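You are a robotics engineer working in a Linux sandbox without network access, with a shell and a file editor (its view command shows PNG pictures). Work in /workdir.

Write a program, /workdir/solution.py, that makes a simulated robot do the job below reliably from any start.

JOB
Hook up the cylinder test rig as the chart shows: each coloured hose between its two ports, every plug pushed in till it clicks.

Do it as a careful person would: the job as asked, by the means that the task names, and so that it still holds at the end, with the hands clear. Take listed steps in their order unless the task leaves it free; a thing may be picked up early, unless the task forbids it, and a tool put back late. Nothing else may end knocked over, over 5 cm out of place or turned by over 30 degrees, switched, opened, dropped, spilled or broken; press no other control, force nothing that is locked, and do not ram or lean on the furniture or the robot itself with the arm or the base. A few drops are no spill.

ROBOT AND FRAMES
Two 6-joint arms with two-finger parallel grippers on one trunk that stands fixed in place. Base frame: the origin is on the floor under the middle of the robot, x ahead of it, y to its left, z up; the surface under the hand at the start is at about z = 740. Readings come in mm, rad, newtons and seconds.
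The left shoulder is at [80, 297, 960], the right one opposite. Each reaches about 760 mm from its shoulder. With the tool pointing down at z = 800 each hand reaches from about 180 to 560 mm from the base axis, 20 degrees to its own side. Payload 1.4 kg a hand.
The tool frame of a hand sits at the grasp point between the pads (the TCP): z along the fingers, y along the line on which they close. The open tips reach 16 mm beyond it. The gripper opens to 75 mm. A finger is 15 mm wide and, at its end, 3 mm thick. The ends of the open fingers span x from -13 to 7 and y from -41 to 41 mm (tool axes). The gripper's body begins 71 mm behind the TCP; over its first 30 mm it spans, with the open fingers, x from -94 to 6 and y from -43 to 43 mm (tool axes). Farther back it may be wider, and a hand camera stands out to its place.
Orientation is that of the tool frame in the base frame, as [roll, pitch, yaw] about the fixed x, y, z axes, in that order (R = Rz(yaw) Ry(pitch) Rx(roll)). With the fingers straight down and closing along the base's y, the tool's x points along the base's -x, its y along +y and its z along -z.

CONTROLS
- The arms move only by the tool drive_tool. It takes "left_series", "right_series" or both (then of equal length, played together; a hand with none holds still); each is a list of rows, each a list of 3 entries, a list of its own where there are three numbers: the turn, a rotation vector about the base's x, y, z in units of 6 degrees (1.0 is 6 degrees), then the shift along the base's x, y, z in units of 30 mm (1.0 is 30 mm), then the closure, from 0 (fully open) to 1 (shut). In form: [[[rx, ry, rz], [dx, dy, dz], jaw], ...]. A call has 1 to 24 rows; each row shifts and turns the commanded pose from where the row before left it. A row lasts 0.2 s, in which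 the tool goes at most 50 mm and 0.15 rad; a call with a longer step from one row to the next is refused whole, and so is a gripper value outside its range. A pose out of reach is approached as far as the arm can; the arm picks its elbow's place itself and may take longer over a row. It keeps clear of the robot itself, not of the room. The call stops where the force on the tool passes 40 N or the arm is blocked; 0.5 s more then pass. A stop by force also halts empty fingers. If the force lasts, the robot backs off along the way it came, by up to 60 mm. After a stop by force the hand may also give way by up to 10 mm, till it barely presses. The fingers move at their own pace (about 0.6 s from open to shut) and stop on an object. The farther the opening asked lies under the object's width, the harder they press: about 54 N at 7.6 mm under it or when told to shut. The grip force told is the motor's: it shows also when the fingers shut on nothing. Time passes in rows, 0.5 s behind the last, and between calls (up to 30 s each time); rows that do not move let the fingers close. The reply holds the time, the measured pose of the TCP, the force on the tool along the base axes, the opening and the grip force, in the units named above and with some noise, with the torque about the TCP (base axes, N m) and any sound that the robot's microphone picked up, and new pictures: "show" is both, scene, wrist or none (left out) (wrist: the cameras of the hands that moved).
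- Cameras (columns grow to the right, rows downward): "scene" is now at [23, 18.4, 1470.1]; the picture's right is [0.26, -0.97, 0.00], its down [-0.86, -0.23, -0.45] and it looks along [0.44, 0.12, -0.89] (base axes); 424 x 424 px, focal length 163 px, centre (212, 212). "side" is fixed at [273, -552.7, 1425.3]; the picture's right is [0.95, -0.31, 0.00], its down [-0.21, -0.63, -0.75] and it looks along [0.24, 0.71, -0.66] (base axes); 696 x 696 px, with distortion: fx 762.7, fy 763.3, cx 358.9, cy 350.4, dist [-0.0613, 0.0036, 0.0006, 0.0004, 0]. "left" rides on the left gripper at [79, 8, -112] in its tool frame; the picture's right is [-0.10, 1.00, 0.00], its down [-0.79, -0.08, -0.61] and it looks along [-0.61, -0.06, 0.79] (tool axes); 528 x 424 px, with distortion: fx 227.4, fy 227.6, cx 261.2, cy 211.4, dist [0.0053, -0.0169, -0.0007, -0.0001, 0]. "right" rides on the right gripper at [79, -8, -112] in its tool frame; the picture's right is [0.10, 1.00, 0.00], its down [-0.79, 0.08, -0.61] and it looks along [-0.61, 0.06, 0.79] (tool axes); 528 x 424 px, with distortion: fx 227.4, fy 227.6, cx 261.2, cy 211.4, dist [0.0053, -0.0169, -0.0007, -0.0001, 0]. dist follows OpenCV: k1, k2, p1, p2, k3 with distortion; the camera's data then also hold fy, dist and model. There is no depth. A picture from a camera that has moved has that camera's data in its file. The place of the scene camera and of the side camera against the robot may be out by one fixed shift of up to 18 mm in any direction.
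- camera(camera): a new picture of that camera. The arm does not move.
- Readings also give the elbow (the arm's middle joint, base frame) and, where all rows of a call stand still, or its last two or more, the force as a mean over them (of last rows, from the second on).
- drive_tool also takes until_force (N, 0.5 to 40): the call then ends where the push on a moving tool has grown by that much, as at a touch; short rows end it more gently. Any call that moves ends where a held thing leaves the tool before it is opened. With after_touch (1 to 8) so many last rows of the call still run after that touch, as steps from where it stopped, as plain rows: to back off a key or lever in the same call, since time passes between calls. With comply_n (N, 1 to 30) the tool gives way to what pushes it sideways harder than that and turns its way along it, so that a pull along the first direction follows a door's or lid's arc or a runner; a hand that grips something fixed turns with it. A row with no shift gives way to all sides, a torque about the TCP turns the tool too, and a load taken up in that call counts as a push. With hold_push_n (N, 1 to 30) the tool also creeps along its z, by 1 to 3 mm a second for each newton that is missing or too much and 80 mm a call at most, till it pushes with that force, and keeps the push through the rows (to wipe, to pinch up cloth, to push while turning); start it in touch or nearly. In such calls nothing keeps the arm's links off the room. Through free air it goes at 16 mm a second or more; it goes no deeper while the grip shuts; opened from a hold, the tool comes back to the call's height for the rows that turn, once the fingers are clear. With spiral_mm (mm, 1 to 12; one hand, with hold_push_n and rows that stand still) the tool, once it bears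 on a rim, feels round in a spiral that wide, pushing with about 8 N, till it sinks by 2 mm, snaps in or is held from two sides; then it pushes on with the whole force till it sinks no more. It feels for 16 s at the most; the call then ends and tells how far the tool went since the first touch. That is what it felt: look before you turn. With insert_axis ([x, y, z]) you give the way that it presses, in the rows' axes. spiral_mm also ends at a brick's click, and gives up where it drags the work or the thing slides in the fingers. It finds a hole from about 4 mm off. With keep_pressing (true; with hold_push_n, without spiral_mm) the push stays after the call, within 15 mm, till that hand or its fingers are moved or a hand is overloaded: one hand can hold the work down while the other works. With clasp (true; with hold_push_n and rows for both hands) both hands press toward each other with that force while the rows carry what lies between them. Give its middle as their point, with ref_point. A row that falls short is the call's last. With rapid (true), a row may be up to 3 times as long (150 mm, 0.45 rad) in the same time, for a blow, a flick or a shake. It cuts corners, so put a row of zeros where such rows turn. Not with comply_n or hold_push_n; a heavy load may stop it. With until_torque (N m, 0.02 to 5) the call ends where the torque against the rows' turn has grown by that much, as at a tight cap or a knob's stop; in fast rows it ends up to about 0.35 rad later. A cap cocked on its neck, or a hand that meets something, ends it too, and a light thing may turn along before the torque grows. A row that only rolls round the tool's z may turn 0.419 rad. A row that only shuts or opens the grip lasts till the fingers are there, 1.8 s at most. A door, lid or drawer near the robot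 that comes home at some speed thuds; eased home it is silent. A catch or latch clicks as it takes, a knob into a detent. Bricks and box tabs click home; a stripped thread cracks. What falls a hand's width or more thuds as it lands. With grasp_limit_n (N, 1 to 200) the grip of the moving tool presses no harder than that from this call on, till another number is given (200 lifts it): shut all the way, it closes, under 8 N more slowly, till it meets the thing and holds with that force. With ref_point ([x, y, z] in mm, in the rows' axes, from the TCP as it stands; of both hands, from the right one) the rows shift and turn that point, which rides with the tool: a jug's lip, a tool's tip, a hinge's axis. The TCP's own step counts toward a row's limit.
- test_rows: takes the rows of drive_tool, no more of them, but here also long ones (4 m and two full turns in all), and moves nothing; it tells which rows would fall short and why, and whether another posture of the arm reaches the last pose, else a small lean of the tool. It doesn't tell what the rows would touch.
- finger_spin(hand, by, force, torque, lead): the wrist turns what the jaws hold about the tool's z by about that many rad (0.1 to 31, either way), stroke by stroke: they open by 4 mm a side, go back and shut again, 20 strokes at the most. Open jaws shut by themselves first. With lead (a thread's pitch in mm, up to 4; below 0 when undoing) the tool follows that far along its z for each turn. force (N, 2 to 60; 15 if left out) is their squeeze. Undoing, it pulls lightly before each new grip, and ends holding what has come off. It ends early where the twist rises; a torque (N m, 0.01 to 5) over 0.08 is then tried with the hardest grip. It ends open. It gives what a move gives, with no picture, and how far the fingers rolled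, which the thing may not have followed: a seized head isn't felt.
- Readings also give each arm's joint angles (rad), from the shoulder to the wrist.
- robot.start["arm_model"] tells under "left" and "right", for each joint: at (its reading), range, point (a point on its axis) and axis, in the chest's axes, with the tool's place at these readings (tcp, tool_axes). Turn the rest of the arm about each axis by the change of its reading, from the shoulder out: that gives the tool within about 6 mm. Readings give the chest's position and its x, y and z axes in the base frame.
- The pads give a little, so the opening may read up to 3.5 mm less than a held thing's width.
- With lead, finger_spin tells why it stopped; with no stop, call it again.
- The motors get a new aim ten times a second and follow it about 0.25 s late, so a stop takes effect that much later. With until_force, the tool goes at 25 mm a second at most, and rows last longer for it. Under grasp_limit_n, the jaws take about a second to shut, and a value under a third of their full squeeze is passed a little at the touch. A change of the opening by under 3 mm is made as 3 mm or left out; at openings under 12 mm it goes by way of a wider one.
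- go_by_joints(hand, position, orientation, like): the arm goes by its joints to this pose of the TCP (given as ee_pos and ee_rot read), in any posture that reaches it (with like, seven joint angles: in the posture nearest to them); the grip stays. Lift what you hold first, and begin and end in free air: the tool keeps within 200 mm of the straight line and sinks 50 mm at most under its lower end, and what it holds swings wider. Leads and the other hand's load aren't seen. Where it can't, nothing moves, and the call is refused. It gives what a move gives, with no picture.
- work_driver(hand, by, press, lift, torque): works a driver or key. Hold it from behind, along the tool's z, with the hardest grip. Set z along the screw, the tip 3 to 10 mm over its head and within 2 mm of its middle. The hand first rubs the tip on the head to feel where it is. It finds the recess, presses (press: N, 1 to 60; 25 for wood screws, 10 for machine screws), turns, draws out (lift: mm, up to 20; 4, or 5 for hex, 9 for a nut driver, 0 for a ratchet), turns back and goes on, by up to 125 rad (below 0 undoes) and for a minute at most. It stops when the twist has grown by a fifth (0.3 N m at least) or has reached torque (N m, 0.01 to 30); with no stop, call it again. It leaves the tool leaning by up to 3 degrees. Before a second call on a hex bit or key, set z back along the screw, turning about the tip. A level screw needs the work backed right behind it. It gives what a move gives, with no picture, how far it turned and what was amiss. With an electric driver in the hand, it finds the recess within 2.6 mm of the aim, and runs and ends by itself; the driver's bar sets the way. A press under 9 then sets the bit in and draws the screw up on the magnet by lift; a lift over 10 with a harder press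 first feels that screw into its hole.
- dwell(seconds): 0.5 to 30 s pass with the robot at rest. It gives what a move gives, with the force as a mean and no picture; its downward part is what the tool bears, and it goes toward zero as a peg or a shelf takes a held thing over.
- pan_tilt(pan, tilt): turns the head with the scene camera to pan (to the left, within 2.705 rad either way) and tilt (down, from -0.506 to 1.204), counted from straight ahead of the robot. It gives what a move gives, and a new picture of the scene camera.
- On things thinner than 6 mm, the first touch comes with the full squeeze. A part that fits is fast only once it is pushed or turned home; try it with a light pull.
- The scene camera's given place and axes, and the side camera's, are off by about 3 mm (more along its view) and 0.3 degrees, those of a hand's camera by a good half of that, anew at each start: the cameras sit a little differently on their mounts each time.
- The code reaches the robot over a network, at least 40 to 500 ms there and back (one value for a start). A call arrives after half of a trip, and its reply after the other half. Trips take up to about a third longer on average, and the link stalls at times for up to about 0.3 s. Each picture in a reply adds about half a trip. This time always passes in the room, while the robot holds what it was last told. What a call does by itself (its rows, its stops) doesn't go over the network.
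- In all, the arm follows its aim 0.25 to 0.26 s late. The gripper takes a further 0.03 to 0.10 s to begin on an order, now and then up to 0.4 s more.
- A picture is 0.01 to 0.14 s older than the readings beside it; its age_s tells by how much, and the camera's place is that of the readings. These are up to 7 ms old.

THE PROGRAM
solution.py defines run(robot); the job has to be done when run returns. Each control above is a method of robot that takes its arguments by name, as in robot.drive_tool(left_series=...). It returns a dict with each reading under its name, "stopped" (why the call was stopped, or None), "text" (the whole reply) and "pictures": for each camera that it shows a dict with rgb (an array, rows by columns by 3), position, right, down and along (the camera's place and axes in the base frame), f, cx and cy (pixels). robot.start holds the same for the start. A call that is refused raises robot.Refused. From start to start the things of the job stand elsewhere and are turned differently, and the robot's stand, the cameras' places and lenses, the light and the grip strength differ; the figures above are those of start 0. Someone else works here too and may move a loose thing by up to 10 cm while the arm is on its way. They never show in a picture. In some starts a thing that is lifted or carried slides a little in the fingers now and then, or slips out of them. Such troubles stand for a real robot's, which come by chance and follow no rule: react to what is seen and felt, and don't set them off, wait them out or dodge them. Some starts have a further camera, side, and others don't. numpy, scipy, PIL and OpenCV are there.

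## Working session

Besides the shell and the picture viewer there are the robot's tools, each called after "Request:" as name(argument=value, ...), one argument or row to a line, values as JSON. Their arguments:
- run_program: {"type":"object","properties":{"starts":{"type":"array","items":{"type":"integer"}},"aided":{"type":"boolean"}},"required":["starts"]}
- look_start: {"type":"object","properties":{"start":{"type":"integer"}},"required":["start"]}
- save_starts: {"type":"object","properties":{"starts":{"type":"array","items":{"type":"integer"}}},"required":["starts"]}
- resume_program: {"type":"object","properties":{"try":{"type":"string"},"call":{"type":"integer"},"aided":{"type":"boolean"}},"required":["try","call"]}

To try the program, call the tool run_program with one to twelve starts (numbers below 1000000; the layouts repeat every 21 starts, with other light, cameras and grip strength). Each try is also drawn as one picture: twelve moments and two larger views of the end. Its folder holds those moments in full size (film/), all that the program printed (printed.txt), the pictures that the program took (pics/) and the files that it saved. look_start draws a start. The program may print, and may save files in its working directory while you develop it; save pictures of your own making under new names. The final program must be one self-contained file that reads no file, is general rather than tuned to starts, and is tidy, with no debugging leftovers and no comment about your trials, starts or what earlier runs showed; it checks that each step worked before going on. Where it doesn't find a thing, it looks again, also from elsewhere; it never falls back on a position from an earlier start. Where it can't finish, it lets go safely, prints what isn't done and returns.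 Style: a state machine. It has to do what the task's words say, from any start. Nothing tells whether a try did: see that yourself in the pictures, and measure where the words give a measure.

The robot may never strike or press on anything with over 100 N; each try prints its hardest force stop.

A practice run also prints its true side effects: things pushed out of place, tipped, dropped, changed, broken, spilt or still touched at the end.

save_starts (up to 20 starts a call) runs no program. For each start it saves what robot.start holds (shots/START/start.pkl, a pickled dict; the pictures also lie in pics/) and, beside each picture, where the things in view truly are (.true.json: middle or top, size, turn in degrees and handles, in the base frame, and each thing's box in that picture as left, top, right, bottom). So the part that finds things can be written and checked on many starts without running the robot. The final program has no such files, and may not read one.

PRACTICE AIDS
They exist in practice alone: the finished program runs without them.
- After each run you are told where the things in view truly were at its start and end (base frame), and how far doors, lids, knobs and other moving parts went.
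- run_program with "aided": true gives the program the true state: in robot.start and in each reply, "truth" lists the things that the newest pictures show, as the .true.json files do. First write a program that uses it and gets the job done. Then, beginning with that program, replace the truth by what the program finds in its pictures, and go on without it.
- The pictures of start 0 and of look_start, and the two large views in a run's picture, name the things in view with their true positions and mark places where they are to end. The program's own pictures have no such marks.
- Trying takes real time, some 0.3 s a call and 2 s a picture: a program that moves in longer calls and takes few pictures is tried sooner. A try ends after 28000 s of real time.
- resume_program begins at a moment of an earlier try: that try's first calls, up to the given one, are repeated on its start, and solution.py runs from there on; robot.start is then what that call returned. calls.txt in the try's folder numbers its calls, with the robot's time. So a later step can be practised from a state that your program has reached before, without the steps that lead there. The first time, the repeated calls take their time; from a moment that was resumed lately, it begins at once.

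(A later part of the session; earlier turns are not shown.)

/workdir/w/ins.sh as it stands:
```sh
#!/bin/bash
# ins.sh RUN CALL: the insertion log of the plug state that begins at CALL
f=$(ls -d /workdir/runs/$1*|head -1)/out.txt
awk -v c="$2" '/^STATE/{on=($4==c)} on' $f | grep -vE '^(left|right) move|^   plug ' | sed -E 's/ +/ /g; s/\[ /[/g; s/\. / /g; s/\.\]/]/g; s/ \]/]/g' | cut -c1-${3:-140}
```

```bash
cd /workdir/w; ./ins.sh 024_start25 654; ./ins.sh 024_start29 781; ./ins.sh 024_start29 927;  ./ins.sh 024_start35 339; ./ins.sh 024_start29 973 | head -70
```

```text
STATE choose call 654 cpu 128 t 1191 18:33:01
CHOOSE yellow 0 slant 57 dist 286
 outlook True ['y 1.2', 'b 1.0', 'r 1.3']
 plan plug yellow [-73.4 175.5 66.9] [] cost 0
STATE plug call 654 cpu 130 t 1191 18:33:03
TAKE left yellow plug [-78.2 164.3 14.7 66.9 33 0] 28 askew 0 cost 0 [27.5 25.9]
 view #104 left ports 2 edges 95 innov [-0.6 0.1 0.6] [-0.2 -0 -0.1]
 found [0.2 1.3 -0.6 -0.2 -0.3] drift [-0.3 -0.3 0.1]
 steer [-0.1 1.7 -1.2] was [-0.3 -1.4 4] F [-2.4 0.8 1.4]
 steer [1.6 0.9 -0.5] was [-1.5 2.3 -0.9] F [-0.1 -0.4 0.9]
 grip 13.5 dz -1.8 F [-2.3 -1.4 10]
 in hand [10.3 0 -7.2]
 try OUT 0 0
 view #105 left ports 4 edges 198 innov [-1 -0.4 -0.6] [0.1 -0.2 -0]
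 held [-45.3 132.4 41.8 0.8 0.1] moved [1.8 0.5 1.2 -0.4 0.3] quality 0.44 drift [-0.8 -0.3 -0.3]
 steer [0.3 0.2 0.3] was [-2.1 4.5 -0.7] F [-0.7 0.4 0.4]
 steer [-1.6 -0.5 0.6] was [-2.2 0.2 1.2] F [-3.2 1.7 0.8]
 steer [0.8 -0.9 -0.4] was [-4.1 -0.4 1.5] F [-2.1 0.4 0.9]
 steer [0.4 0 0.9] was [-1.2 -0.8 0.3] F [-2.3 -0.9 0.8]
 steer [0.7 0.9 0.6] was [-1.6 0.1 1.6] F [-2.1 0.5 0.7]
 steer [0.6 -0.1 0.6] was [-1.3 1 1.3] F [-1.6 0.8 0]
 aim tip [4.6 -0.2 -0.8] [1 -0 -0.4]
 press 5 depth 5.4 tip [6.6 0.5 -0.7] [1.5 33.1 0.3] F [-4 0.3 -1.2] rel [0 0]
 press 10 depth 6.8 tip [8.8 1 -0.2] [0.4 33.3 0.3] F [-6.6 -0.6 -1.5] rel [0.2 -0.6]
 press 14 depth 7.4 tip [10.4 1.1 0.3] [0.3 33.5 -0.1] F [-10.1 -0.9 -1.3] rel [-0.1 -1.4]
 press 15.5 depth 10.6 tip [12.7 0.7 0.7] [-1.3 33.7 -0.2] F [-7 -1.8 -2.7] rel [-0.6 -2]
 press 17.0 depth 10.5 tip [14.4 0.5 0.6] [-0.7 31.1 0.6] F [-13.2 2.6 -2.4] rel [-1.5 -3.4]
 press 18.5 depth 11.3 tip [14.6 0.8 0.5] [1.5 32.9 0.8] F [-11.1 -0.7 5.8] rel [-0.2 -4.6]
 press 20.0 depth 10.0 tip [14.8 1.2 1.3] [1 35.7 0.1] F [-16 -1.1 10.5] rel [-0.5 -1.7]
 press 21.5 depth 9.6 tip [16.4 0.9 2.1] [-0.9 34.3 -0.3] F [-22.8 0.8 2.9] rel [-1.1 3.5]
 press 23.0 depth 11.3 tip [16.8 0.4 2.4] [-0.6 31.8 0.3] F [-18.3 2.5 -8.1] rel [-0.7 5]
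 press 24.5 depth 11.9 tip [16.7 1.4 2] [1.7 33.3 0.4] F [-15.8 -0.8 4.4] rel [0.6 1]
 press 26.0 depth 12.1 tip [17.2 1.2 3] [1 35.9 -0.2] F [-17 -1.6 3.6] rel [0.2 3.2]
 press 27.5 depth 10.5 tip [18.2 1.4 3.2] [-0.9 34.2 -0.2] F [-25.8 0.5 -2.5] rel [-0.6 5]
 press 29.0 depth 12.2 tip [19 0.9 3.4] [-0.5 32.3 0.1] F [-22.6 2.1 -7.7] rel [-0.4 3.7]
 press 0 depth 11.8 tip [11.5 -2 -0.6] [-0.9 32.9 0.6] F [1 0.4 -0.3] rel [0 -0]
 pull gave -2.5 from 11.8 F [11.9 -0.8 -11.1] w 13.5 False
STATE choose call 781 cpu 136 t 1652 18:40:10
CHOOSE blue 0 slant 75 dist 391
 outlook True ['b 1.6', 'r 1.3']
 plan plug blue [-72.4 -282.5 -77.4] [] cost 0
STATE plug call 781 cpu 137 t 1652 18:40:11
TAKE right blue plug [-75 -270.6 14.7 -77.4 33 0] 28 askew 0 cost 0 [33.7 7]
 view #131 right ports 1 edges 52 innov [1.6 0.4 0.5] [0 0.4 -0.1]
 found [-0.3 -3.5 -0.7 -1.7 -0.1] drift [-0 0 0]
 steer [-1.1 0.1 0.1] was [-2.1 1.2 1] F [-2.1 -0.4 0.8]
 grip 13.3 dz -3.0 F [-3.1 -0.1 7]
 in hand [11.9 0 -7.2]
 try 2 0 0
 view #132 right ports 1 edges 146 innov [1.7 1.3 -0.1] [0.2 -0.1 0.2]
 held [-42.7 -227.7 43.3 -0.7 0.1] moved [3.6 0.7 2.5 0.6 0.4] quality 0.43 drift [1.5 1.7 0.2]
 steer [0.7 0.1 1] was [0.5 0.1 0.9] F [-0.3 -0.1 2.2]
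 steer [1.1 1.1 0.6] was [-1.8 0.1 1.9] F [-2.5 -1.3 0.7]
 steer [-0.3 0.2 -0.4] was [-1.4 1.1 1.5] F [-2.3 0 0.8]
 steer [0.4 0.1 -0.4] was [-2.3 0.2 0.3] F [-1.6 -0.8 0.7]
 steer [0.4 0.7 0.5] was [-1.6 0.1 0.3] F [-2.6 -1.4 0.8]
 steer [-0.7 0.8 0.4] was [-1.6 0.7 1.2] F [-2.6 -0.6 0.4]
 aim tip [3.3 0.9 -1] [1 0 -0.4]
 press 5 depth 6.1 tip [6.8 -0.1 0.6] [-2 33 0.1] F [-2.5 1.9 -1.3] rel [-0 0]
 press 10 depth 7.3 tip [8.5 -0.2 0.8] [-0.7 32.8 0.8] F [-4.1 1.7 -1.9] rel [0.9 -0.6]
 press 14 depth 8.5 tip [11.1 0.3 0.8] [-0.4 33.3 0.9] F [-8.8 -0.6 -3] rel [1.8 -1.6]
 press 15.5 depth 10.2 tip [12.1 0 0.8] [1.7 33.3 0.7] F [-6.4 1.5 -2.3] rel [1.5 -3.1]
 press 17.0 depth 11.9 tip [15.1 0.7 0.6] [0.2 31.2 0.7] F [-10.9 -3.1 -4.7] rel [2.3 -4.3]
 press 18.5 depth 11.9 tip [15 -0.2 0.3] [-1.7 32.7 0.1] F [-10.6 0.4 5.3] rel [0.7 -6.6]
 press 20.0 depth 11.2 tip [15.4 -0.6 1.6] [-1.1 35.5 1] F [-13.9 1.8 7.3] rel [0.9 -4]
 press 21.5 depth 10.9 tip [16.7 -0.2 2.3] [1.2 34 1.2] F [-19.4 -0.4 -0.1] rel [1.8 -0.3]
 press 23.0 depth 13.1 tip [18 0.2 1.9] [0.1 31.6 0.8] F [-16.2 -2.6 -7.3] rel [1.6 -0.4]
 press 24.5 depth 13.0 tip [17.6 -0.9 1.5] [-2 33 -0] F [-15.3 -0.1 5.2] rel [0.3 -4]
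 press 26.0 depth 13.3 tip [18.1 -1.6 3.1] [-1.5 35.9 0.8] F [-16.3 2.9 4.2] rel [0.3 -1.4]
 press 27.5 depth 12.7 tip [19.3 -0.6 3.5] [0.8 34.2 1] F [-21.9 -0.3 -4.1] rel [1.8 0.7]
 press 29.0 depth 13.5 tip [19.7 -0.3 3.2] [-0.1 32.1 0.8] F [-20.5 -3 -7.3] rel [1.6 -1.4]
 press 0 depth 13.1 tip [13.5 0.7 -0.8] [0.2 32.5 0.3] F [-1.2 0.4 5.3] rel [0 -0]
 pull gave -2.4 from 13.1 F [11.7 2.1 -11.5] w 13.3 False
STATE choose call 927 cpu 150 t 1942 18:45:54
CHOOSE blue 1 slant 61 dist 376
 plan plug blue [-206.3 99.6 87.1] [] cost 12
STATE plug call 927 cpu 150 t 1942 18:45:54
TAKE right blue plug [-207 87.4 14.7 87.1 33 0] 21 askew 0 cost 12 [159.1 3.5]
 view #150 right ports 2 edges 93 innov [-0.8 0.3 0.1] [-0.2 0.1 0]
 found [-0.9 6.7 0.3 1.5 0.8] drift [-0.9 0.1 -0.2]
 steer [1.9 2.9 1.9] was [-2.6 -2.9 -0.4] F [-1 -1.6 1.4]
 steer [-0.3 -0.4 -0.5] was [1.3 1.4 1.7] F [-0.5 -0.8 0.4]
 grip 13.3 dz 0.2 F [-1.9 -4.6 6.2]
 in hand [11.4 0 -7.2]
 try A 0 0
 view #151 right ports 1 edges 239 innov [-1.6 1 -0.4] [-0 0.2 -0.1]
 held [-48.8 1.2 44.6 -1 -1.2] moved [3.3 1 2.2 -0.1 0.1] quality 0.47 drift [-1.6 0.6 -0.7]
 steer [-0.7 -0.1 -0.2] was [-5.6 0.9 1.3] F [-0.7 -0.3 1.2]
 steer [0.7 0.7 0.7] was [-3.2 -0.1 0.8] F [-0.7 -1.8 0.3]
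 steer [0.8 1 -0.4] was [-1.8 0.6 1.7] F [-1.9 -3.3 0.4]
 steer [1.9 0.6 -0.3] was [-1.2 0.9 0.4] F [-1.2 -1.3 0.6]
 steer [-0.1 0.6 0.5] was [-0.1 0.6 0.5] F [-1.2 -1 0.4]
 steer [-0.9 -1.1 -0.8] was [-2.1 0.6 1.3] F [-1.9 -1.2 1]
 aim tip [3.1 -1 -2.3] [1 0 -0.4]
 press 5 depth 3.7 tip [5 -0.6 -0.1] [-2.1 32.5 0.6] F [-4.3 -1.6 -1] rel [-0 0]
 press 10 depth 5.8 tip [7.6 -1.6 -1.1] [-1 33.1 -0.1] F [-5.9 2.7 -1.2] rel [-0.8 -0.5]
 press 14 depth 6.5 tip [9.4 -1.6 -1.3] [-0.8 33 0.2] F [-9.7 1.6 -4.3] rel [0.6 -1.1]
 press 15.5 depth 9.1 tip [11.8 -1.6 -1.4] [1.4 33.8 -0.1] F [-9 4.8 0.5] rel [1.3 -3.3]
 press 17.0 depth 11.1 tip [15.1 -0.8 -0.9] [0 31.4 0.3] F [-13.2 -4.5 -4.9] rel [3.7 -3]
 press 18.5 depth 11.3 tip [14.5 -1.7 -1.7] [-1.9 32.3 -0.1] F [-10.9 -0.4 1] rel [1.5 -5.5]
 press 20.0 depth 11.3 tip [15.2 -2.4 -1.2] [-1.3 34.9 0.4] F [-13.2 2.9 6.2] rel [1.3 -4.9]
 press 21.5 depth 11.1 tip [17.1 -2.4 -0.4] [0.4 33.5 0.4] F [-19.9 -1.8 0.9] rel [2.8 -1.9]
 press 23.0 depth 11.3 tip [17.4 -2.4 -0.7] [-0.1 31.3 -0.3] F [-20.4 -3.7 -3.3] rel [1.9 -1.4]
 press 24.5 depth 12.7 tip [17 -3.1 -0.7] [-2.5 32.3 -0.1] F [-14.4 1.4 -2.3] rel [0 -3.1]
 press 26.0 depth 12.1 tip [17.4 -3.6 -0.5] [-1.7 35 0.8] F [-18 2.7 6.3] rel [0.7 -4.2]
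 press 27.5 depth 11.3 tip [18.8 -3.3 0.3] [0.1 34.1 0.5] F [-24.8 -2 -0.5] rel [2.1 -1]
 press 29.0 depth 12.3 tip [19.5 -3.6 0.1] [-0.8 31.7 -0.1] F [-24.3 -3.2 -6.4] rel [1.1 -1.3]
 press 0 depth 11.5 tip [11.1 1.2 -2.2] [0.3 32.2 0.3] F [1.2 2.4 -0.8] rel [-0 -0]
 pull gave 1.5 from 11.5 F [5.6 3.4 -3.3] w 13.6 False
STATE choose call 339 cpu 45 t 695 18:24:02
CHOOSE blue 1 slant 55 dist 382
 plan plug blue [-240.9 85.3 95.2] [] cost 0
STATE plug call 339 cpu 45 t 695 18:24:02
TAKE right blue plug [-239.8 73.1 14.7 95.2 33 0] 28 askew 0 cost 0 [183.3 33.1]
 view #53 right ports 2 edges 61 innov [1 1.6 -0.5] [-0.4 -0.1 0.1]
 found [-0.1 6.6 -0.3 1.1 0.3] drift [0.9 1 -1.3]
 steer [1.2 1.9 -0.1] was [-0.7 -3 0.2] F [-1.5 -2.1 1.4]
 steer [-0.4 -0.2 -1.5] was [1.2 2.2 0.6] F [0.8 1.6 -0.2]
 grip 13.3 dz 1.1 F [-1.5 -4.8 7.1]
 in hand [11 0 -7.2]
 try A 0 0
 view #54 right ports 1 edges 208 innov [-0.6 0.7 0.3] [-0 0.4 -0.2]
 held [-48.3 0.3 42.4 -0.9 -0.9] moved [2.3 0.9 1.6 0.1 0.3] quality 0.36 drift [-0.8 0.3 -0.4]
 steer [-0.6 0.7 0.2] was [-5.1 0 -0.7] F [-2.8 -2.9 -0.1]
 steer [0.8 -0.1 0.6] was [-3.1 0.6 1.1] F [-2.9 -2.7 0.7]
 steer [-0.1 0.8 0.5] was [-1.7 -0.1 1.6] F [-1.8 -3.5 0.4]
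 steer [0.7 -0.8 -0.6] was [-2.1 0.8 1.2] F [-3.5 -4.2 0.6]
 steer [0.4 1.7 0.2] was [-1.3 -0.8 0.2] F [-3.5 -4.8 0.3]
 steer [-1 0.9 0.5] was [-1.6 1.6 1] F [-2.5 -3.6 1.3]
 aim tip [3 1 -1] [1 0 -0.4]
 press 5 depth 4.2 tip [5.6 -0.1 -0.9] [-2 32.8 1.4] F [-4.7 -2.9 -1.6] rel [-0 0]
 press 10 depth 6.0 tip [8.6 -2.2 -1] [-0.9 33.1 0.3] F [-8.5 -1 -1.2] rel [-1.4 -0.8]
 press 14 depth 6.8 tip [10.9 -3.4 -0.7] [-1.2 33.2 0.1] F [-13.5 -2.4 -0.4] rel [-1.9 -1.4]
 press 15.5 depth 9.7 tip [12.9 -4.6 -0.3] [0.8 34 -0.4] F [-11 8.2 3.2] rel [-3.1 -1.6]
 press 17.0 depth 9.6 tip [14.8 -3.3 -0.2] [0.1 31.4 -0.4] F [-17.4 -3.2 -1.1] rel [0.9 0]
 press 18.5 depth 10.2 tip [14.5 -3.4 0.1] [-2.3 32.7 -0.3] F [-14.4 0.2 1.7] rel [-0.7 -0.5]
 press 20.0 depth 11.1 tip [15.4 -4.2 1] [-1.6 35.3 0.6] F [-14.1 4.3 4.3] rel [-0.6 0.3]
 press 21.5 depth 10.7 tip [17.1 -4.4 1.8] [0.4 34.2 0.1] F [-21.1 -0.5 1.4] rel [1.6 2.5]
 press 23.0 depth 11.2 tip [18.2 -4.4 1.6] [-0.3 31.6 -0.5] F [-23.4 -4.3 -4] rel [1.3 3.2]
 press 24.5 depth 13.4 tip [18.1 -5.3 1.5] [-2.6 33.2 -0.6] F [-15.9 5.8 4.2] rel [-0.8 1.1]
 press 26.0 depth 13.3 tip [18.7 -4.8 2.5] [-1.6 35 0.6] F [-18.2 4 3.8] rel [2 3.2]
 press 27.5 depth 11.9 tip [20.2 -4.8 3.5] [0.2 33.8 0.1] F [-27.4 -5.5 -3.5] rel [4 5.2]
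 press 29.0 depth 13.5 tip [21.5 -5.6 2.8] [-0.8 32 -0.7] F [-26.5 -2.8 -4.2] rel [1.3 3.4]
 press 0 depth 11.8 tip [11.8 0.5 -1.1] [0.4 32.3 -0.5] F [0.1 2.2 4.5] rel [-0 0]
 pull gave 1.5 from 11.8 F [5.3 4.6 2.4] w 13.3 False
STATE choose call 973 cpu 152 t 2028 18:47:57
CHOOSE red 0 slant 82 dist 266
 outlook True ['r 1.4']
 plan plug red [-170.2 307.5 110.4] [] cost 4
STATE plug call 973 cpu 152 t 2028 18:47:58
TAKE left red plug [-164.9 296.4 16.7 110.4 33 7] 28 askew 0 cost 4 [74 38.8]
 view #154 left ports 0 edges 0 innov [0 0 0] [0 0 0]
 found [-3.8 1.5 -0.7 -4.3 -0.4] drift [0 0 -0]
 steer [0.9 -0.1 -0.8] was [1.2 -1 0.2] F [-0.3 0.9 1]
 grip 13.6 dz -0.3 F [0 -0.8 7.2]
 in hand [12.2 0 -9.8]
 try AIR 0 0
 view #155 left ports 2 edges 124 innov [-1.1 -0.9 -0.3] [0.3 -0.3 -0]
 held [-53.4 265.5 38.1 1 -0.5] moved [-2.2 0.6 -1.4 -0.6 0.3] quality 0.36 drift [-0.7 -0.6 0.3]
 steer [0.5 0.9 1.2] was [-10.2 2.8 -5] F [-2.5 -0.2 0.2]
 steer [-0.9 -0.6 -0] was [-2 1 2.2] F [-2.7 0.6 0.9]
 steer [-1.2 0.4 -0.4] was [-3.4 -0.5 1] F [-2.1 0.2 1.4]
 steer [0.1 -0.2 -0.5] was [-3.2 0.5 0.5] F [-3.4 -0.3 0.7]
 steer [-0.9 -0.9 -0.1] was [-1.9 -0.2 0.3] F [-3.2 -0.2 -0.2]
 steer [-2 -1.2 -0.5] was [-2.9 -0.9 0.7] F [-8.5 0 5.7]
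 aim tip [2 -1.3 -2.2] [1 -0 -0.4]
 press 5 depth 2.6 tip [3.5 0.6 -0.6] [0.8 32.5 0.1] F [-2.9 -0.3 -2.5] rel [0 0]
 press 10 depth 1.6 tip [4.8 0.4 -0.8] [0.5 32.7 0.1] F [-10.7 -0.4 6.1] rel [-0.2 -1.2]
 press 14 depth 3.7 tip [7.1 0.1 0.7] [0.2 33.1 0.1] F [-11.5 -0.7 -2.3] rel [-0.4 1.8]
 press 15.5 depth 1.6 tip [7.8 0.7 -0] [-1.7 33.1 -0.1] F [-20.9 -0.4 6.7] rel [-0.7 0.6]
 press 17.0 depth 7.1 tip [11.3 -1.4 2.3] [-1 31.9 0.1] F [-14.1 0.8 -8.7] rel [-0.9 4]
 press 18.5 depth 5.2 tip [10.7 -0.6 0.7] [1.3 32.6 0.3] F [-18.4 0.7 12.6] rel [-0.5 -0.4]
 press 20.0 depth 5.2 tip [11.5 1 1.4] [0.9 35.7 -0.2] F [-21 -0.8 13.1] rel [-0.2 5.9]
 SHORT stopped in row 4 (left hand): the arm was blocked; the commanded pose is now the measured one []
 press 21.5 depth -2.0 tip [7.4 -0.2 -1] [-0.6 33 -1.1] F [-31.5 -1.4 5.5] rel [-0.6 12.5]
 press 0 depth 6.5 tip [4.6 -1.5 1] [-0.6 34 -0.1] F [6.6 0.2 -8.8] rel [-0 0]
 pull gave 14.3 from 6.5 F [1.8 0.1 -1.3] w 13.3 False
 try AIR 0 -2
 view #156 left ports 1 edges 142 innov [-1 -0 -0] [0.4 -0.3 0.1]
 held [-45.5 264.3 39.3 -0 1.2] moved [-1.2 -0.1 -0.9 0.2 0.6] quality 0.38 drift [-0.6 0.4 0.5]
 steer [0.1 2.2 0.5] was [-2.3 1 -0.9] F [-1.6 0 -0.1]
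 steer [-0.2 -0.2 0.3] was [-2.4 2.3 1.5] F [-1.9 0.6 1.3]
 steer [1.8 -0.7 1.4] was [-2.7 -0 1.3] F [-2.5 0.4 0]
 steer [-1.4 -0.5 0.2] was [-0.2 -0.6 2.2] F [-1.7 -0.3 1.8]
 aim tip [-1.4 -0.5 0.2] [1 -0.1 -0.4]
 press 5 depth -0.5 tip [2.4 0.1 1.4] [-0.6 33.8 0.5] F [-9.4 0.4 5.8] rel [-0 0]
 press 10 depth 0.4 tip [4.9 0.5 2.3] [-0.1 33.9 0.5] F [-15.1 0.6 4.8] rel [0.2 2.9]
 press 14 depth 5.6 tip [9.2 0.8 4.1] [0.2 34.5 0.4] F [-12 -0.2 -3.3] rel [0.5 5.3]
 press 15.5 depth 2.7 tip [9.3 2.2 3.1] [-1 33.4 0.4] F [-22.1 -0.9 8.2] rel [0.4 3.6]
 press 17.0 depth 4.7 tip [10.4 0.4 4.1] [-0.4 31.9 0.4] F [-18.9 1.2 -2.6] rel [-0.1 7.7]
 press 18.5 depth 5.4 tip [10.5 1 3.8] [2 33.3 1] F [-17 0.3 9.4] rel [0.6 6.5]
 press 20.0 depth 5.0 tip [11.1 2.8 4.6] [1.6 36 0.3] F [-20.4 -1.4 11] rel [0.7 11.2]
 SHORT stopped in row 4 (left hand): the arm was blocked; the commanded pose is now the measured one []
 press 21.5 depth -2.1 tip [7.2 1.7 2] [-0.4 33.1 -0.4] F [-31.1 -0.9 4] rel [-0 16.7]
 press 0 depth 7.1 tip [5 -0.1 2.4] [-0.5 34.5 -0.2] F [6.9 -0 -8] rel [-0 0]
 pull gave 14.8 from 7.1 F [2 1 -1.3] w 13.3 False
 try AIR 0 2
 view #157 left ports 1 edges 145 innov [-0.7 -0.1 -0.5] [0.4 -0.3 0.1]
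 held [-41.1 263.4 44.8 -0.8 2.1] moved [0.7 0.2 0.5 -0.5 0.1] quality 0.34 drift [-0.3 0.3 0.2]
 steer [0.8 0.2 0.7] was [2.1 -0.4 1.2] F [0.6 0.3 -1.5]
 steer [0.9 0.9 1.2] was [-1.7 0.3 1.6] F [-2.2 0.2 0.7]
 steer [-0.7 0.6 0.6] was [-1.6 1 2.1] F [-2.2 0 0.6]
 steer [-0.8 0.8 -1] was [-2.7 0.8 1.3] F [-2 0.1 0.7]
 steer [-1.2 -0.6 -0.9] was [-2.8 0.9 -0.3] F [-2.6 0.7 1.5]
 steer [-2.3 -0.2 -1] was [-3.2 -0.5 -0.2] F [-4.3 0 3]
 aim tip [1.7 -0.4 -2.4] [1 -0.1 -0.4]
 press 5 depth 2.5 tip [3.5 0.5 -1] [-0.1 33.4 0.4] F [-3.5 -0 -4.7] rel [0 0]
 press 10 depth 1.8 tip [4.1 0.6 -0.1] [0 33.3 0.4] F [-7.6 0 -4.7] rel [-0 -2.4]
 press 14 depth 1.9 tip [4.8 0.5 0.2] [-0.1 33.4 0.4] F [-9.8 0.2 -4.2] rel [-0 -4.7]
 press 15.5 depth 2.1 tip [4.9 1.7 0.2] [-1.4 33.3 0.3] F [-9.5 -0.6 -4.8] rel [0.1 -6.8]
 press 17.0 depth 6.3 tip [9 0.3 0.2] [-0.2 31.6 0.4] F [-9.2 0.6 -6] rel [-0.2 -9.2]
 press 18.5 depth 6.0 tip [9.2 0.1 -0.5] [1.7 32.7 -0] F [-10.7 0.8 8.6] rel [0.1 -12.2]
 press 20.0 depth 5.8 tip [10.1 1.4 0.1] [1.2 35.6 0.1] F [-14.3 -0.9 10.3] rel [0.6 -7.9]
 press 21.5 depth 6.2 tip [11.3 2.2 1.2] [-1.1 33.8 0.1] F [-16.9 -0.7 -3.6] rel [0.1 -2.8]
 press 23.0 depth 7.4 tip [12.8 0.1 1] [-0.3 31.9 0.3] F [-17.7 1.2 -3.2] rel [-0.3 -4.6]
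```

```bash
cd /workdir/w; cat pk.py; cat > pq.py <<'E'
import sys,re,glob,numpy as np
num=lambda s:[float(x) for x in re.findall(r'-?\d+\.?\d*(?:e-?\d+)?',s)]
for d in sorted(sum([glob.glob('/workdir/runs/%s*'%a) for a in sys.argv[1:]],[])):
    print(d[14:]); cur=None
    for l in open(d+'/out.txt'):
        if l.startswith('   grip'): g=num(l)[:2]
        if l.startswith('   in hand'): ih=num(l); mv=0
        if l.startswith('   try'): cur=dict(p=l.split()[1],pr=[],sn=None)
        if cur is None: continue
        if l.startswith('   held'): mv+=num(l.split('moved')[1])[0]
        if l.startswith('   press'):
            n=num(l); 
            if n[0]>0 and cur['sn'] is None:
                cur['pr'].append((n[0],n[2],n[8]))
                if 'snap' in l: cur['sn']=n[0]
            if n[0]==0:
                print('  %-3s dz%4.1f x%4.1f %s'%(cur['p'],g[1],ih[0]+mv,'snap@%4.1f'%cur['sn'] if cur['sn'] else '   --    '),'end %4.1f'%n[2],' '.join('%.0f/%.0f'%(p[1],-p[2]) for p in cur['pr'])); cur=None
E
python3 pq.py 024
```

```text
import sys,re,glob,numpy as np
def nums(l): return [float(x) for x in re.findall(r'-?\d+\.?\d*',l)]
def pokes(*pats):
  P=[]
  for d in sorted(sum([glob.glob('/workdir/runs/%s*'%a) for a in pats],[])):
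    for l in open(d+'/out.txt'):
        if l.startswith('STATE'): call=l.split()[3]
        if l.startswith('TAKE'): take=nums(l); arm=l.split()[1]
        if l.startswith('   try'): cur=dict(run=d[14:].replace('_start','/'),call=call,port=l.split()[1],off=l.split()[2:],pr=[],take=take,arm=arm,short=False); P.append(cur)
        if l.startswith('   held'): cur['held']=nums(l)
        if l.startswith('   aim'): cur['aim']=nums(l)
        if 'SHORT' in l and P: cur['short']=True
        if l.startswith('   press'): cur['pr'].append(nums(l)+['snap' in l])
  return P
if __name__=='__main__':
  for p in pokes(*sys.argv[1:]):
    pr=[r for r in p['pr'] if r[0]>0]
    if not pr or max(r[1] for r in pr)<4.5: continue
    sn=any(r[-1] for r in pr)
    if len(pr)<=3 and not sn: continue
    last=pr[-2] if sn or p['short'] else pr[-1]
    print('%-7s c%-4s %-3s %-5s'%(p['run'],p['call'],p['port'],','.join(p['off'])),'SNAP' if sn else 'blk ' if p['short'] else '----','%2d'%pr[-1][0],'| d',' '.join('%4.1f'%r[1] for r in pr[2:]).ljust(30),'| Fmax %2.0f'%max(-r[8] for r in pr),'tip %4.1f %4.1f'%(last[3],last[4]),'yaw %4.1f dp %4.1f'%(last[5],last[6]-p['take'][4]),'rel %4.1f %4.1f'%(last[11],last[12]),'roll %d ask %d'%(p['take'][5],p['take'][7]))
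024_start23
  1   dz-0.3 x10.7 snap@18.5 end 13.5 2/6 6/8 11/16 12/18 14/21 18/12
  B   dz 2.1 x12.2 snap@17.0 end 13.6 3/6 9/8 12/17 14/16 19/20
  OUT dz-2.8 x11.8 snap@17.0 end 14.0 3/8 9/7 13/18 14/14 19/18
  P   dz 0.4 x12.7 snap@18.5 end 14.3 4/5 10/11 13/17 14/14 15/21 18/12
  2   dz-4.7 x14.7    --     end  1.3 3/2 4/5 5/8 5/12 6/16
  2   dz-4.7 x15.2    --     end  2.2 4/5 4/10 5/13 6/9 6/17
  2   dz-4.7 x14.5 snap@27.5 end 15.9 5/3 7/8 8/8 10/9 13/12 13/10 14/12 16/17 16/19 16/13 17/15 22/19
  A   dz 3.1 x12.9 snap@21.5 end 13.7 4/5 9/7 11/16 13/13 15/21 15/13 16/16 21/24
  AIR dz-1.2 x11.2 snap@29.0 end 16.1 6/3 7/9 8/8 9/9 12/11 13/9 14/11 15/18 16/18 16/12 17/16 17/23 22/19
  IN  dz-0.0 x12.1 snap@24.5 end 15.3 5/4 8/9 11/7 13/16 14/16 14/12 15/14 16/22 17/21 20/12
024_start25
  1   dz 0.5 x14.3 snap@18.5 end 14.3 3/6 10/6 12/14 13/14 14/19 18/10
  B   dz 0.2 x16.7    --     end  2.7 4/3 6/11 7/16 8/17 9/20 8/16 9/20 10/24 10/21 9/21 10/22 11/26 11/24
  B   dz 0.2 x17.5 snap@29.0 end 20.7 6/2 12/10 14/12 17/13 18/16 17/15 18/21 20/24 21/23 20/20 21/26 22/26 28/23
  OUT dz-1.8 x12.1    --     end 11.5 7/4 9/7 10/10 13/7 14/13 15/11 15/16 16/23 17/18 17/16 17/17 18/26 19/23
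  2   dz-2.4 x13.7 snap@21.5 end 17.1 4/5 7/8 10/10 14/13 16/16 16/13 17/17 22/17
  A   dz-1.3 x12.3 snap@23.0 end 15.1 6/3 12/6 14/14 15/12 16/17 16/13 17/15 20/20 22/21
  AIR dz-1.8 x12.5 snap@18.5 end 13.4 4/4 9/9 12/14 12/16 13/16 17/9
024_start28
  1   dz-1.8 x12.0 snap@21.5 end 14.3 2/5 4/12 8/8 12/14 14/17 15/15 16/19 20/21
  B   dz 0.8 x13.9 snap@23.0 end 16.3 6/3 9/9 12/10 14/10 15/16 16/12 17/14 18/20 22/18
  OUT dz-2.4 x12.9 snap@23.0 end 15.8 6/6 9/7 13/11 14/14 15/17 15/13 16/14 19/17 21/21
  P   dz 2.2 x13.9 snap@24.5 end 16.1 5/5 9/6 12/12 13/12 15/17 15/12 16/14 17/22 18/21 21/13
  2   dz-2.5 x13.0 snap@24.5 end 16.1 5/3 8/6 10/10 12/11 14/14 15/11 16/15 17/18 18/20 20/8
  A   dz 1.5 x12.6 snap@21.5 end 14.7 6/2 11/8 14/12 15/14 16/18 16/13 16/16 21/19
  AIR dz-3.0 x12.5 snap@24.5 end 13.9 4/2 6/6 10/10 11/18 13/16 13/14 14/18 16/23 16/22 20/15
  IN  dz 0.6 x15.4 snap@24.5 end 15.8 3/4 7/6 9/10 11/6 14/13 14/10 14/17 16/22 18/12 20/14
024_start29
  1   dz-1.3 x12.5 snap@17.0 end 14.4 3/6 8/9 13/13 15/18 19/17
  B   dz-0.9 x14.8 snap@20.0 end 17.2 5/3 9/6 14/10 16/13 17/17 17/14 21/14
  OUT dz-0.2 x10.3 snap@21.5 end 14.2 4/7 7/6 12/14 13/17 15/17 15/15 16/19 21/22
  P   dz 2.9 x12.0 snap@23.0 end 14.0 3/6 9/8 12/18 13/16 15/19 14/14 15/20 17/26 21/22
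  2   dz-3.0 x15.5    --     end 13.5 7/2 8/4 11/9 12/6 15/11 15/11 15/14 17/19 18/16 18/15 18/16 19/22 20/20
  A   dz 0.2 x14.7    --     end 11.1 5/4 8/6 9/10 12/9 15/13 14/11 15/13 17/20 17/20 17/14 17/18 19/25 20/24
  AIR dz-0.3 x10.0    --     end  4.6 4/3 5/11 7/12 8/21 11/14 11/18 12/21 7/32
  AIR dz-0.3 x 8.8    --     end  5.0 2/9 5/15 9/12 9/22 10/19 10/17 11/20 7/31
  AIR dz-0.3 x 9.5    --     end  6.8 4/4 4/8 5/10 5/10 9/9 9/11 10/14 11/17 13/18 13/16 14/20 10/25
024_start30
  1   dz 0.8 x13.4 snap@18.5 end 14.3 3/10 7/10 12/15 13/16 14/19 18/12
  B   dz 1.1 x13.2 snap@18.5 end 14.6 4/8 10/9 13/18 14/15 16/21 19/12
  OUT dz-1.5 x12.4 snap@21.5 end 13.5 3/5 6/7 12/13 13/15 14/19 15/14 17/14 20/21
  P   dz 0.4 x13.1 snap@18.5 end 13.6 2/7 6/7 11/15 12/13 14/21 18/11
  2   dz-2.5 x13.6 snap@23.0 end 15.4 4/5 8/8 13/15 14/18 15/17 15/13 16/17 17/25 22/19
  A   dz 0.8 x13.2 snap@24.5 end 15.6 5/2 8/6 12/12 13/10 14/17 15/10 15/14 16/23 18/23 21/13
  AIR dz-1.7 x12.7 snap@23.0 end 15.5 6/4 8/8 12/10 14/14 14/16 15/11 16/16 17/21 20/18
  IN  dz-0.7 x12.3 snap@24.5 end 16.0 6/4 8/10 12/9 13/16 14/16 15/12 16/16 17/22 17/22 21/12
024_start35
  1   dz-1.6 x13.7 snap@17.0 end 13.6 3/7 9/6 13/18 14/15 18/18
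  B   dz 1.6 x13.2 snap@23.0 end 14.9 5/5 10/10 13/14 14/14 16/18 15/13 16/17 18/23 21/20
  OUT dz-0.1 x10.8 snap@23.0 end 14.8 4/6 8/9 11/12 12/13 14/16 14/12 15/15 16/23 20/18
  P   dz 2.0 x13.6 snap@18.5 end 14.1 4/5 9/8 12/18 13/17 14/19 17/10
  2   dz-2.9 x12.2 snap@18.5 end 14.7 4/6 8/7 13/16 14/16 16/20 19/11
  A   dz 1.1 x13.3    --     end 11.8 6/5 9/8 11/14 13/11 15/17 14/14 15/14 17/21 18/23 18/16 19/18 20/27 22/26
  AIR dz-0.8 x11.4 snap@21.5 end 14.9 4/6 8/8 13/13 14/15 15/19 15/14 18/17 21/22
  IN  dz 1.4 x11.7 snap@21.5 end 14.4 3/7 8/8 12/15 13/20 14/19 15/17 16/19 21/22
024_start40
  1   dz-0.2 x11.1 snap@23.0 end 14.0 3/8 7/5 11/15 12/19 14/18 14/15 15/19 16/26 21/22
  B   dz 0.9 x15.3 snap@27.5 end 13.8 1/4 6/8 10/8 12/14 13/15 13/11 14/16 15/22 16/17 15/15 17/19 21/24
  OUT dz-0.8 x13.0 snap@17.0 end 13.7 3/6 10/6 13/18 14/14 19/19
  P   dz 0.4 x14.7 snap@17.0 end 12.5 0/9 5/7 10/16 12/17 16/17
  2   dz-2.4 x12.6 snap@21.5 end 14.9 4/5 8/10 11/10 13/15 14/17 15/15 18/15 21/22
  A   dz 0.4 x13.0 snap@23.0 end 14.4 4/8 7/7 12/15 13/13 15/18 15/13 15/16 16/24 20/19
  AIR dz-1.6 x12.6 snap@18.5 end 14.0 3/6 7/7 12/16 13/18 15/21 18/11
  IN  dz 0.0 x12.5 snap@23.0 end 16.9 7/6 8/7 13/10 14/15 15/15 16/12 16/16 18/21 22/18
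024_start41
  1   dz 0.4 x11.7 snap@23.0 end 15.4 5/3 7/6 12/9 13/13 14/15 15/13 16/16 17/21 21/16
  B   dz-0.1 x12.0 snap@21.5 end 13.9 3/8 6/6 11/12 13/16 15/19 15/15 17/17 21/23
  OUT dz-0.4 x12.0 snap@17.0 end 13.4 3/7 9/7 12/20 13/16 18/18
  P   dz-0.0 x14.1 snap@23.0 end 14.8 3/5 7/7 12/15 14/15 14/19 15/14 16/17 18/25 22/22
  2   dz 0.4 x13.6 snap@21.5 end 15.3 4/2 8/9 12/9 13/14 14/15 15/13 16/18 20/14
  A   dz 0.7 x13.0 snap@21.5 end 14.7 4/5 10/3 13/13 14/13 15/17 15/13 16/16 20/16
  AIR dz-1.9 x14.0 snap@18.5 end 15.3 3/7 5/9 6/14 12/5 15/20 19/8
  IN  dz 0.8 x14.6 snap@23.0 end 15.5 3/6 7/6 11/12 13/19 15/17 15/19 15/21 17/30 21/19
```

```bash
cd /workdir/w; cat > br.sh <<'E'
#!/bin/bash
# br.sh RUN [from to]: plans and failures only
f=$(ls -d /workdir/runs/$1*|head -1)/out.txt
awk -v a=${2:-0} -v b=${3:-9999} '/^STATE/{c=$4; on=(c>=a && c<=b)} on && /^CHOOSE/{printf "\nc%s %s%s sl%s d%s", c, substr($2,1,1), $3, $5, $7} on && /^   plan/{$1=""; printf " |%s", $0} on && /^TAKE/{printf " |%s", substr($2,1,1); match($0,/\[[^]]*\]/); s=substr($0,RSTART+1,RLENGTH-2); n=split(s,v," "); printf " yaw%.0f r%.0f", v[4], v[6]} on && /^FAILED/{$1=""; printf " !!%s", $0} on && /SHORT/{printf " SHORT"} END{print ""}' $f | sed -E 's/array\(//g; s/\)//g; s/ +/ /g; s/\[ /[/g; s/\.[0-9]?//g; s/ ?,//g; s/ \]/]/g; s/\[\] //'
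E
chmod +x br.sh; ./br.sh 024_start25; ./br.sh 024_start29
```

```text
c27 g0 sl47 d238 | move red [-211 -25 80] [[-145 95 97]] cost -44 |r yaw80 r0
c45 g0 sl47 d238 | move blue [-112 -147 80] [[-73 -245 86]] cost -19 |r yaw80 r0
c65 g0 sl47 d238 | plug green [-163 -258 -85] cost 15 |r yaw-71 r0
c101 g1 sl31 d274 | move blue [-76 139 91] [[-199 115 107]] cost -17 |r yaw91 r0
c121 g1 sl31 d274 | move red [-175 300 99] [[-145 335 93]] cost -3 |l yaw99 r0
c141 g1 sl33 d286 | move yellow [-23 205 88] [[-73 275 97]] cost -4 |l yaw-91 r20
c163 g1 sl32 d287 | move yellow [-40 57 103] [[-127 -25 82]] cost 4 |l yaw-76 r7
c184 g1 sl33 d285 | move yellow [-101 194 82] [[-55 115 71]] cost -3 |l yaw82 r0
c203 g1 sl33 d286 | move yellow [-58 116 73] [[-73 175 77]] cost 4 |l yaw74 r0
c224 g1 sl33 d284 | move red [-140 334 90] [[-109 335 84]] cost 4 |l yaw90 r0
c245 g1 sl33 d284 | move green [-183 -72 135] [[-172 -50 130]] cost 9 |r yaw135 r0
c266 g1 sl33 d276 | move yellow [-98 -4 87] [[-127 -5 78]] cost 7 |l yaw-93 r0
c288 g1 sl33 d277 | move green [-179 -78 134] [[-172 -50 130]] cost 13 |r yaw135 r0
c309 g1 sl31 d286 !! no way to take the green hose
c313 g1 sl31 d289 | move blue [-68 -306 -69] [[-109 -305 -75]] cost 11 |r yaw-70 r0
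c335 g1 sl31 d289 | move yellow [-115 -58 94] [[-163 -45 82]] cost 6 |l yaw-85 r0
c355 g1 sl31 d288 | move yellow [-87 181 69] [[-73 155 65]] cost 15 |l yaw69 r0
c376 g1 sl31 d288 | move red [-130 289 -99] [[-91 295 -108]] cost 13 |l yaw80 r0
c396 g1 sl31 d288 !! no way to take the green hose
c400 g1 sl31 d289 | move yellow [-69 154 66] [[-73 115 64]] cost 12 |l yaw66 r0
c420 g1 sl31 d287 | move red [-78 340 75] [[-109 335 81]] cost 12 |l yaw76 r0
c439 g1 sl31 d287 | move red [-110 337 80] [[-73 335 73]] cost 14 |l yaw80 r0
c459 g1 sl31 d287 | move red [-75 338 74] [[-109 335 80]] cost 20 |l yaw74 r0 SHORT !! the left arm was held up
c478 g1 sl31 d285 !! no way to take the green hose
c482 g1 sl31 d284 | move yellow [-73 118 64] [[-73 175 67]] cost 10 |l yaw64 r0
c503 g1 sl31 d289 | move blue [-113 -311 -80] [[-73 -305 -75]] cost 13 |r yaw-80 r0
c524 g1 sl31 d288 | move yellow [-73 176 68] [[-73 135 65]] cost 15 |l yaw68 r0
c545 g1 sl31 d289 | move yellow [-74 137 61] [[-73 175 63]] cost 16 |l yaw62 r0
c567 g1 sl31 d288 !! no way to take the green hose
c571 g1 sl30 d289 | move green [-207 -56 138] [[-182 -18 120]] cost 13 |r yaw138 r20
c592 g1 sl37 d286 | plug green [-251 42 119] cost 21 |r yaw120 r21
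c654 y0 sl57 d286 | plug yellow [-73 175 66] cost 0 |l yaw67 r0
c700 y1 sl35 d284 | plug yellow [-256 -32 -118] cost 21 |l yaw-118 r-21 !! the yellow hose is not where it was
c707 y1 sl34 d291 | move blue [-76 -299 -73] [[-73 -265 -71]] cost 0 |r yaw-74 r0
c729 y1 sl34 d292 | move blue [-86 -219 105] [[-73 -245 106]] cost 6 |r yaw105 r0
c749 y1 sl34 d283 | plug yellow [-255 -32 -117] cost 21 |l yaw-117 r-21 !! the yellow hose is not where it was
c758 y1 sl34 d292 | move red [-152 36 -98] [[-91 35 -87]] cost 5 |l yaw-99 r0
c778 y1 sl34 d284 | plug yellow [-256 -32 -118] cost 21 |l yaw-118 r-21 !! no room to take the yellow hose
c785 y1 sl34 d281 | plug yellow [-255 -29 -118] cost 25 |l yaw-118 r-21 !! the yellow hose is not where it was
c792 y1 sl34 d291 | move red [-93 32 -87] [[-127 35 -94]] cost 1 |l yaw-88 r0
c813 y1 sl34 d281 | plug yellow [-255 -29 -119] cost 21 |l yaw-119 r-21 !! the yellow hose is not where it was
c820 y1 sl34 d291 | move red [-103 344 83] [[-73 335 78]] cost 6 |l yaw84 r0
c839 y1 sl34 d292 | move blue [-59 -287 -67] [[-91 -285 -71]] cost 10 |r yaw-68 r0
c861 y1 sl34 d279 | plug yellow [-253 -26 -119] cost 18 |l yaw-119 r-21 !! the yellow hose is not where it was
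c868 y1 sl35 d292 | move red [-73 336 77] [[-109 335 84]] cost 13 |l yaw78 r0
c889 y1 sl34 d284 | plug yellow [-256 -32 -118] cost 21 |l yaw-118 r-21 !! no room to take the yellow hose
c896 y1 sl34 d292 | move blue [-95 -286 -76] [[-73 -265 -72]] cost 11 |r yaw-76 r0
c917 y1 sl34 d284 | plug yellow [-256 -32 -117] cost 21 |l yaw-118 r-21 !! the yellow hose is not where it was
c926 y1 sl34 d278 | plug yellow [-252 -26 -118] cost 14 |l yaw-118 r-21 !! the yellow hose is not where it was
c934 y1 sl34 d292 | move yellow [-223 24 -127] [[-190 -6 -115]] cost 10 |l yaw-127 r-20 !! no room to take the yellow hose
c943 y1 sl34 d291 | move red [-110 337 84] [[-73 335 77]] cost 15 |l yaw84 r7
c964 y1 sl35 d284 | plug yellow [-256 -32 -117] cost 21 |l yaw-118 r-21 !! the yellow hose is not where it was
c971 y1 sl35 d285 | move yellow [-220 29 -129] [[-190 -6 -115]] cost 11 |l yaw-129 r-20 !! no room to take the yellow hose
c978 b0 sl65 d418 | move blue [-201 150 106] [[-163 135 101]] cost -27 |l yaw-74 r0
c997 b0 sl69 d390 | plug blue [-67 -288 -73] cost 0 |r yaw-74 r0
c1035 b1 sl67 d377 | plug blue [-172 118 86] cost 23 |r yaw86 r-14
c1077 r0 sl65 d254 | plug red [-75 335 77] cost 0 |l yaw78 r0
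 !! the green hose is not found
c30 g0 sl52 d338 | move red [-214 10 82] [[-127 115 106]] cost -43 |r yaw82 r0 !! the green hose is not found !! the green hose is not found !! the green hose is not found
c62 g0 sl52 d338 | move green [-231 137 83] [[-181 175 75]] cost -39 |r yaw83 r20
c83 g0 sl62 d343 | move green [-228 -0 90] [[-127 -85 119]] cost -71 |r yaw90 r7
c105 g0 sl59 d256 | plug green [-117 -213 -85] cost 15 |r yaw-70 r0
c141 g1 sl32 d289 | move yellow [-35 217 -106] [[-73 195 -98]] cost -12 |l yaw-107 r0
c163 g1 sl32 d274 | move red [-105 13 -72] [[-199 15 -89]] cost -6 |l yaw-72 r0 SHORT !! the left arm was held up
c181 g1 sl32 d289 | move yellow [-80 -62 -90] [[-145 -65 -101]] cost 3 |l yaw-90 r0
c200 g1 sl32 d275 | move green [-177 -81 139] [[-176 -57 135]] cost 1 |r yaw140 r0
c221 g1 sl27 d291 | move green [-186 -78 139] [[-174 -54 133]] cost 5 |r yaw139 r0
c241 g1 sl30 d274 | move red [-194 330 87] [[-163 335 81]] cost 9 |l yaw87 r0
c259 g1 sl31 d286 | move red [-162 336 80] [[-199 315 86]] cost 8 |l yaw80 r0
c278 g1 sl31 d285 | move yellow [-124 -21 76] [[-163 -25 69]] cost 9 |l yaw-103 r0
c297 g1 sl30 d285 | move red [-200 312 86] [[-163 335 80]] cost 10 |l yaw87 r0
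c314 g1 sl30 d283 | move blue [-70 45 107] [[-91 -65 99]] cost 12 |r yaw108 r0
c335 g1 sl30 d283 !! no way to take the green hose
c339 g1 sl30 d289 | move blue [-47 -249 -76] [[-73 -285 -80]] cost 1 |r yaw104 r0
c361 g1 sl31 d284 | move yellow [-62 219 70] [[-91 235 76]] cost 5 |l yaw71 r0
c380 g1 sl30 d287 | move yellow [-90 236 79] [[-91 275 81]] cost 10 |l yaw79 r0
c399 g1 sl27 d291 | move red [-165 290 -93] [[-199 295 -85]] cost 10 |l yaw87 r0
c417 g1 sl28 d287 !! no way to take the green hose
c421 g1 sl28 d287 | move yellow [-89 274 80] [[-91 235 78]] cost 6 |l yaw80 r0
c441 g1 sl28 d287 | move red [-201 341 86] [[-163 335 79]] cost 8 |l yaw87 r0
c459 g1 sl28 d287 | move yellow [-93 236 80] [[-73 215 76]] cost 12 |l yaw81 r0
c478 g1 sl28 d287 | move red [-168 291 -94] [[-199 295 -87]] cost 12 |l yaw86 r0
c496 g1 sl28 d287 !! no way to take the green hose
c500 g1 sl28 d287 | move red [-203 341 87] [[-163 335 79]] cost 11 |l yaw87 r0
c519 g1 sl28 d287 | move blue [-71 -282 -77] [[-55 -245 -74]] cost 9 |r yaw-78 r0
c541 g1 sl28 d289 | move blue [-53 -245 -73] [[-73 -285 -76]] cost 7 |r yaw-73 r0
c563 g1 sl28 d289 | move yellow [-73 216 78] [[-73 175 75]] cost 13 |l yaw78 r0
c585 g1 sl12 d298 !! no way to take the green hose
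c589 g1 sl13 d298 | move red [-202 84 90] [[-199 55 91]] cost 2 |l yaw-90 r0
c607 g1 sl13 d299 | move yellow [-72 177 73] [[-73 215 75]] cost 8 |l yaw73 r0
c627 g1 sl13 d300 | move yellow [-157 -78 -105] [[-199 -65 -114]] cost 13 |l yaw-106 r0
c645 g1 sl12 d296 | move green [-192 -107 156] [[-160 -36 120]] cost 4 |r yaw156 r14
c665 g1 sl40 d286 | plug green [-242 54 116] cost 9 |r yaw116 r14
c704 y0 sl48 d261 | plug yellow [-74 214 68] cost 0 |l yaw68 r0
c743 y1 sl44 d272 | plug yellow [-216 -62 -111] cost 4 |l yaw-112 r-7
c781 b0 sl75 d391 | plug blue [-72 -282 -77] cost 0 |r yaw-77 r0
c827 b1 sl70 d361 | move red [-196 309 83] [[-163 335 77]] cost -0 |l yaw84 r0
c845 b1 sl70 d362 | move red [-161 337 79] [[-181 315 82]] cost 5 |l yaw79 r0
c865 b1 sl70 d361 | move red [-179 314 82] [[-145 335 76]] cost 8 |l yaw82 r0
c885 b1 sl70 d361 | move red [-209 35 -101] [[-73 15 -77]] cost 7 |r yaw78 r0
c906 b1 sl70 d361 | move blue [-158 16 87] [[-206 8 95]] cost -6 |r yaw88 r0
c927 b1 sl61 d376 | plug blue [-206 99 87] cost 12 |r yaw87 r0
c973 r0 sl82 d266 | plug red [-170 307 110] cost 4 |l yaw110 r7 SHORT SHORT SHORT !! the red plug does not go into port AIR !! the red hose is not found !! the red hose is not found !! the red hose is not found !! the red hose is not found !! the red hose is not found !! the red hose is not found !! the red hose is not found !! the red hose is not found !! the red hose is not found !! the red hose is not found !! the red hose is not found
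```

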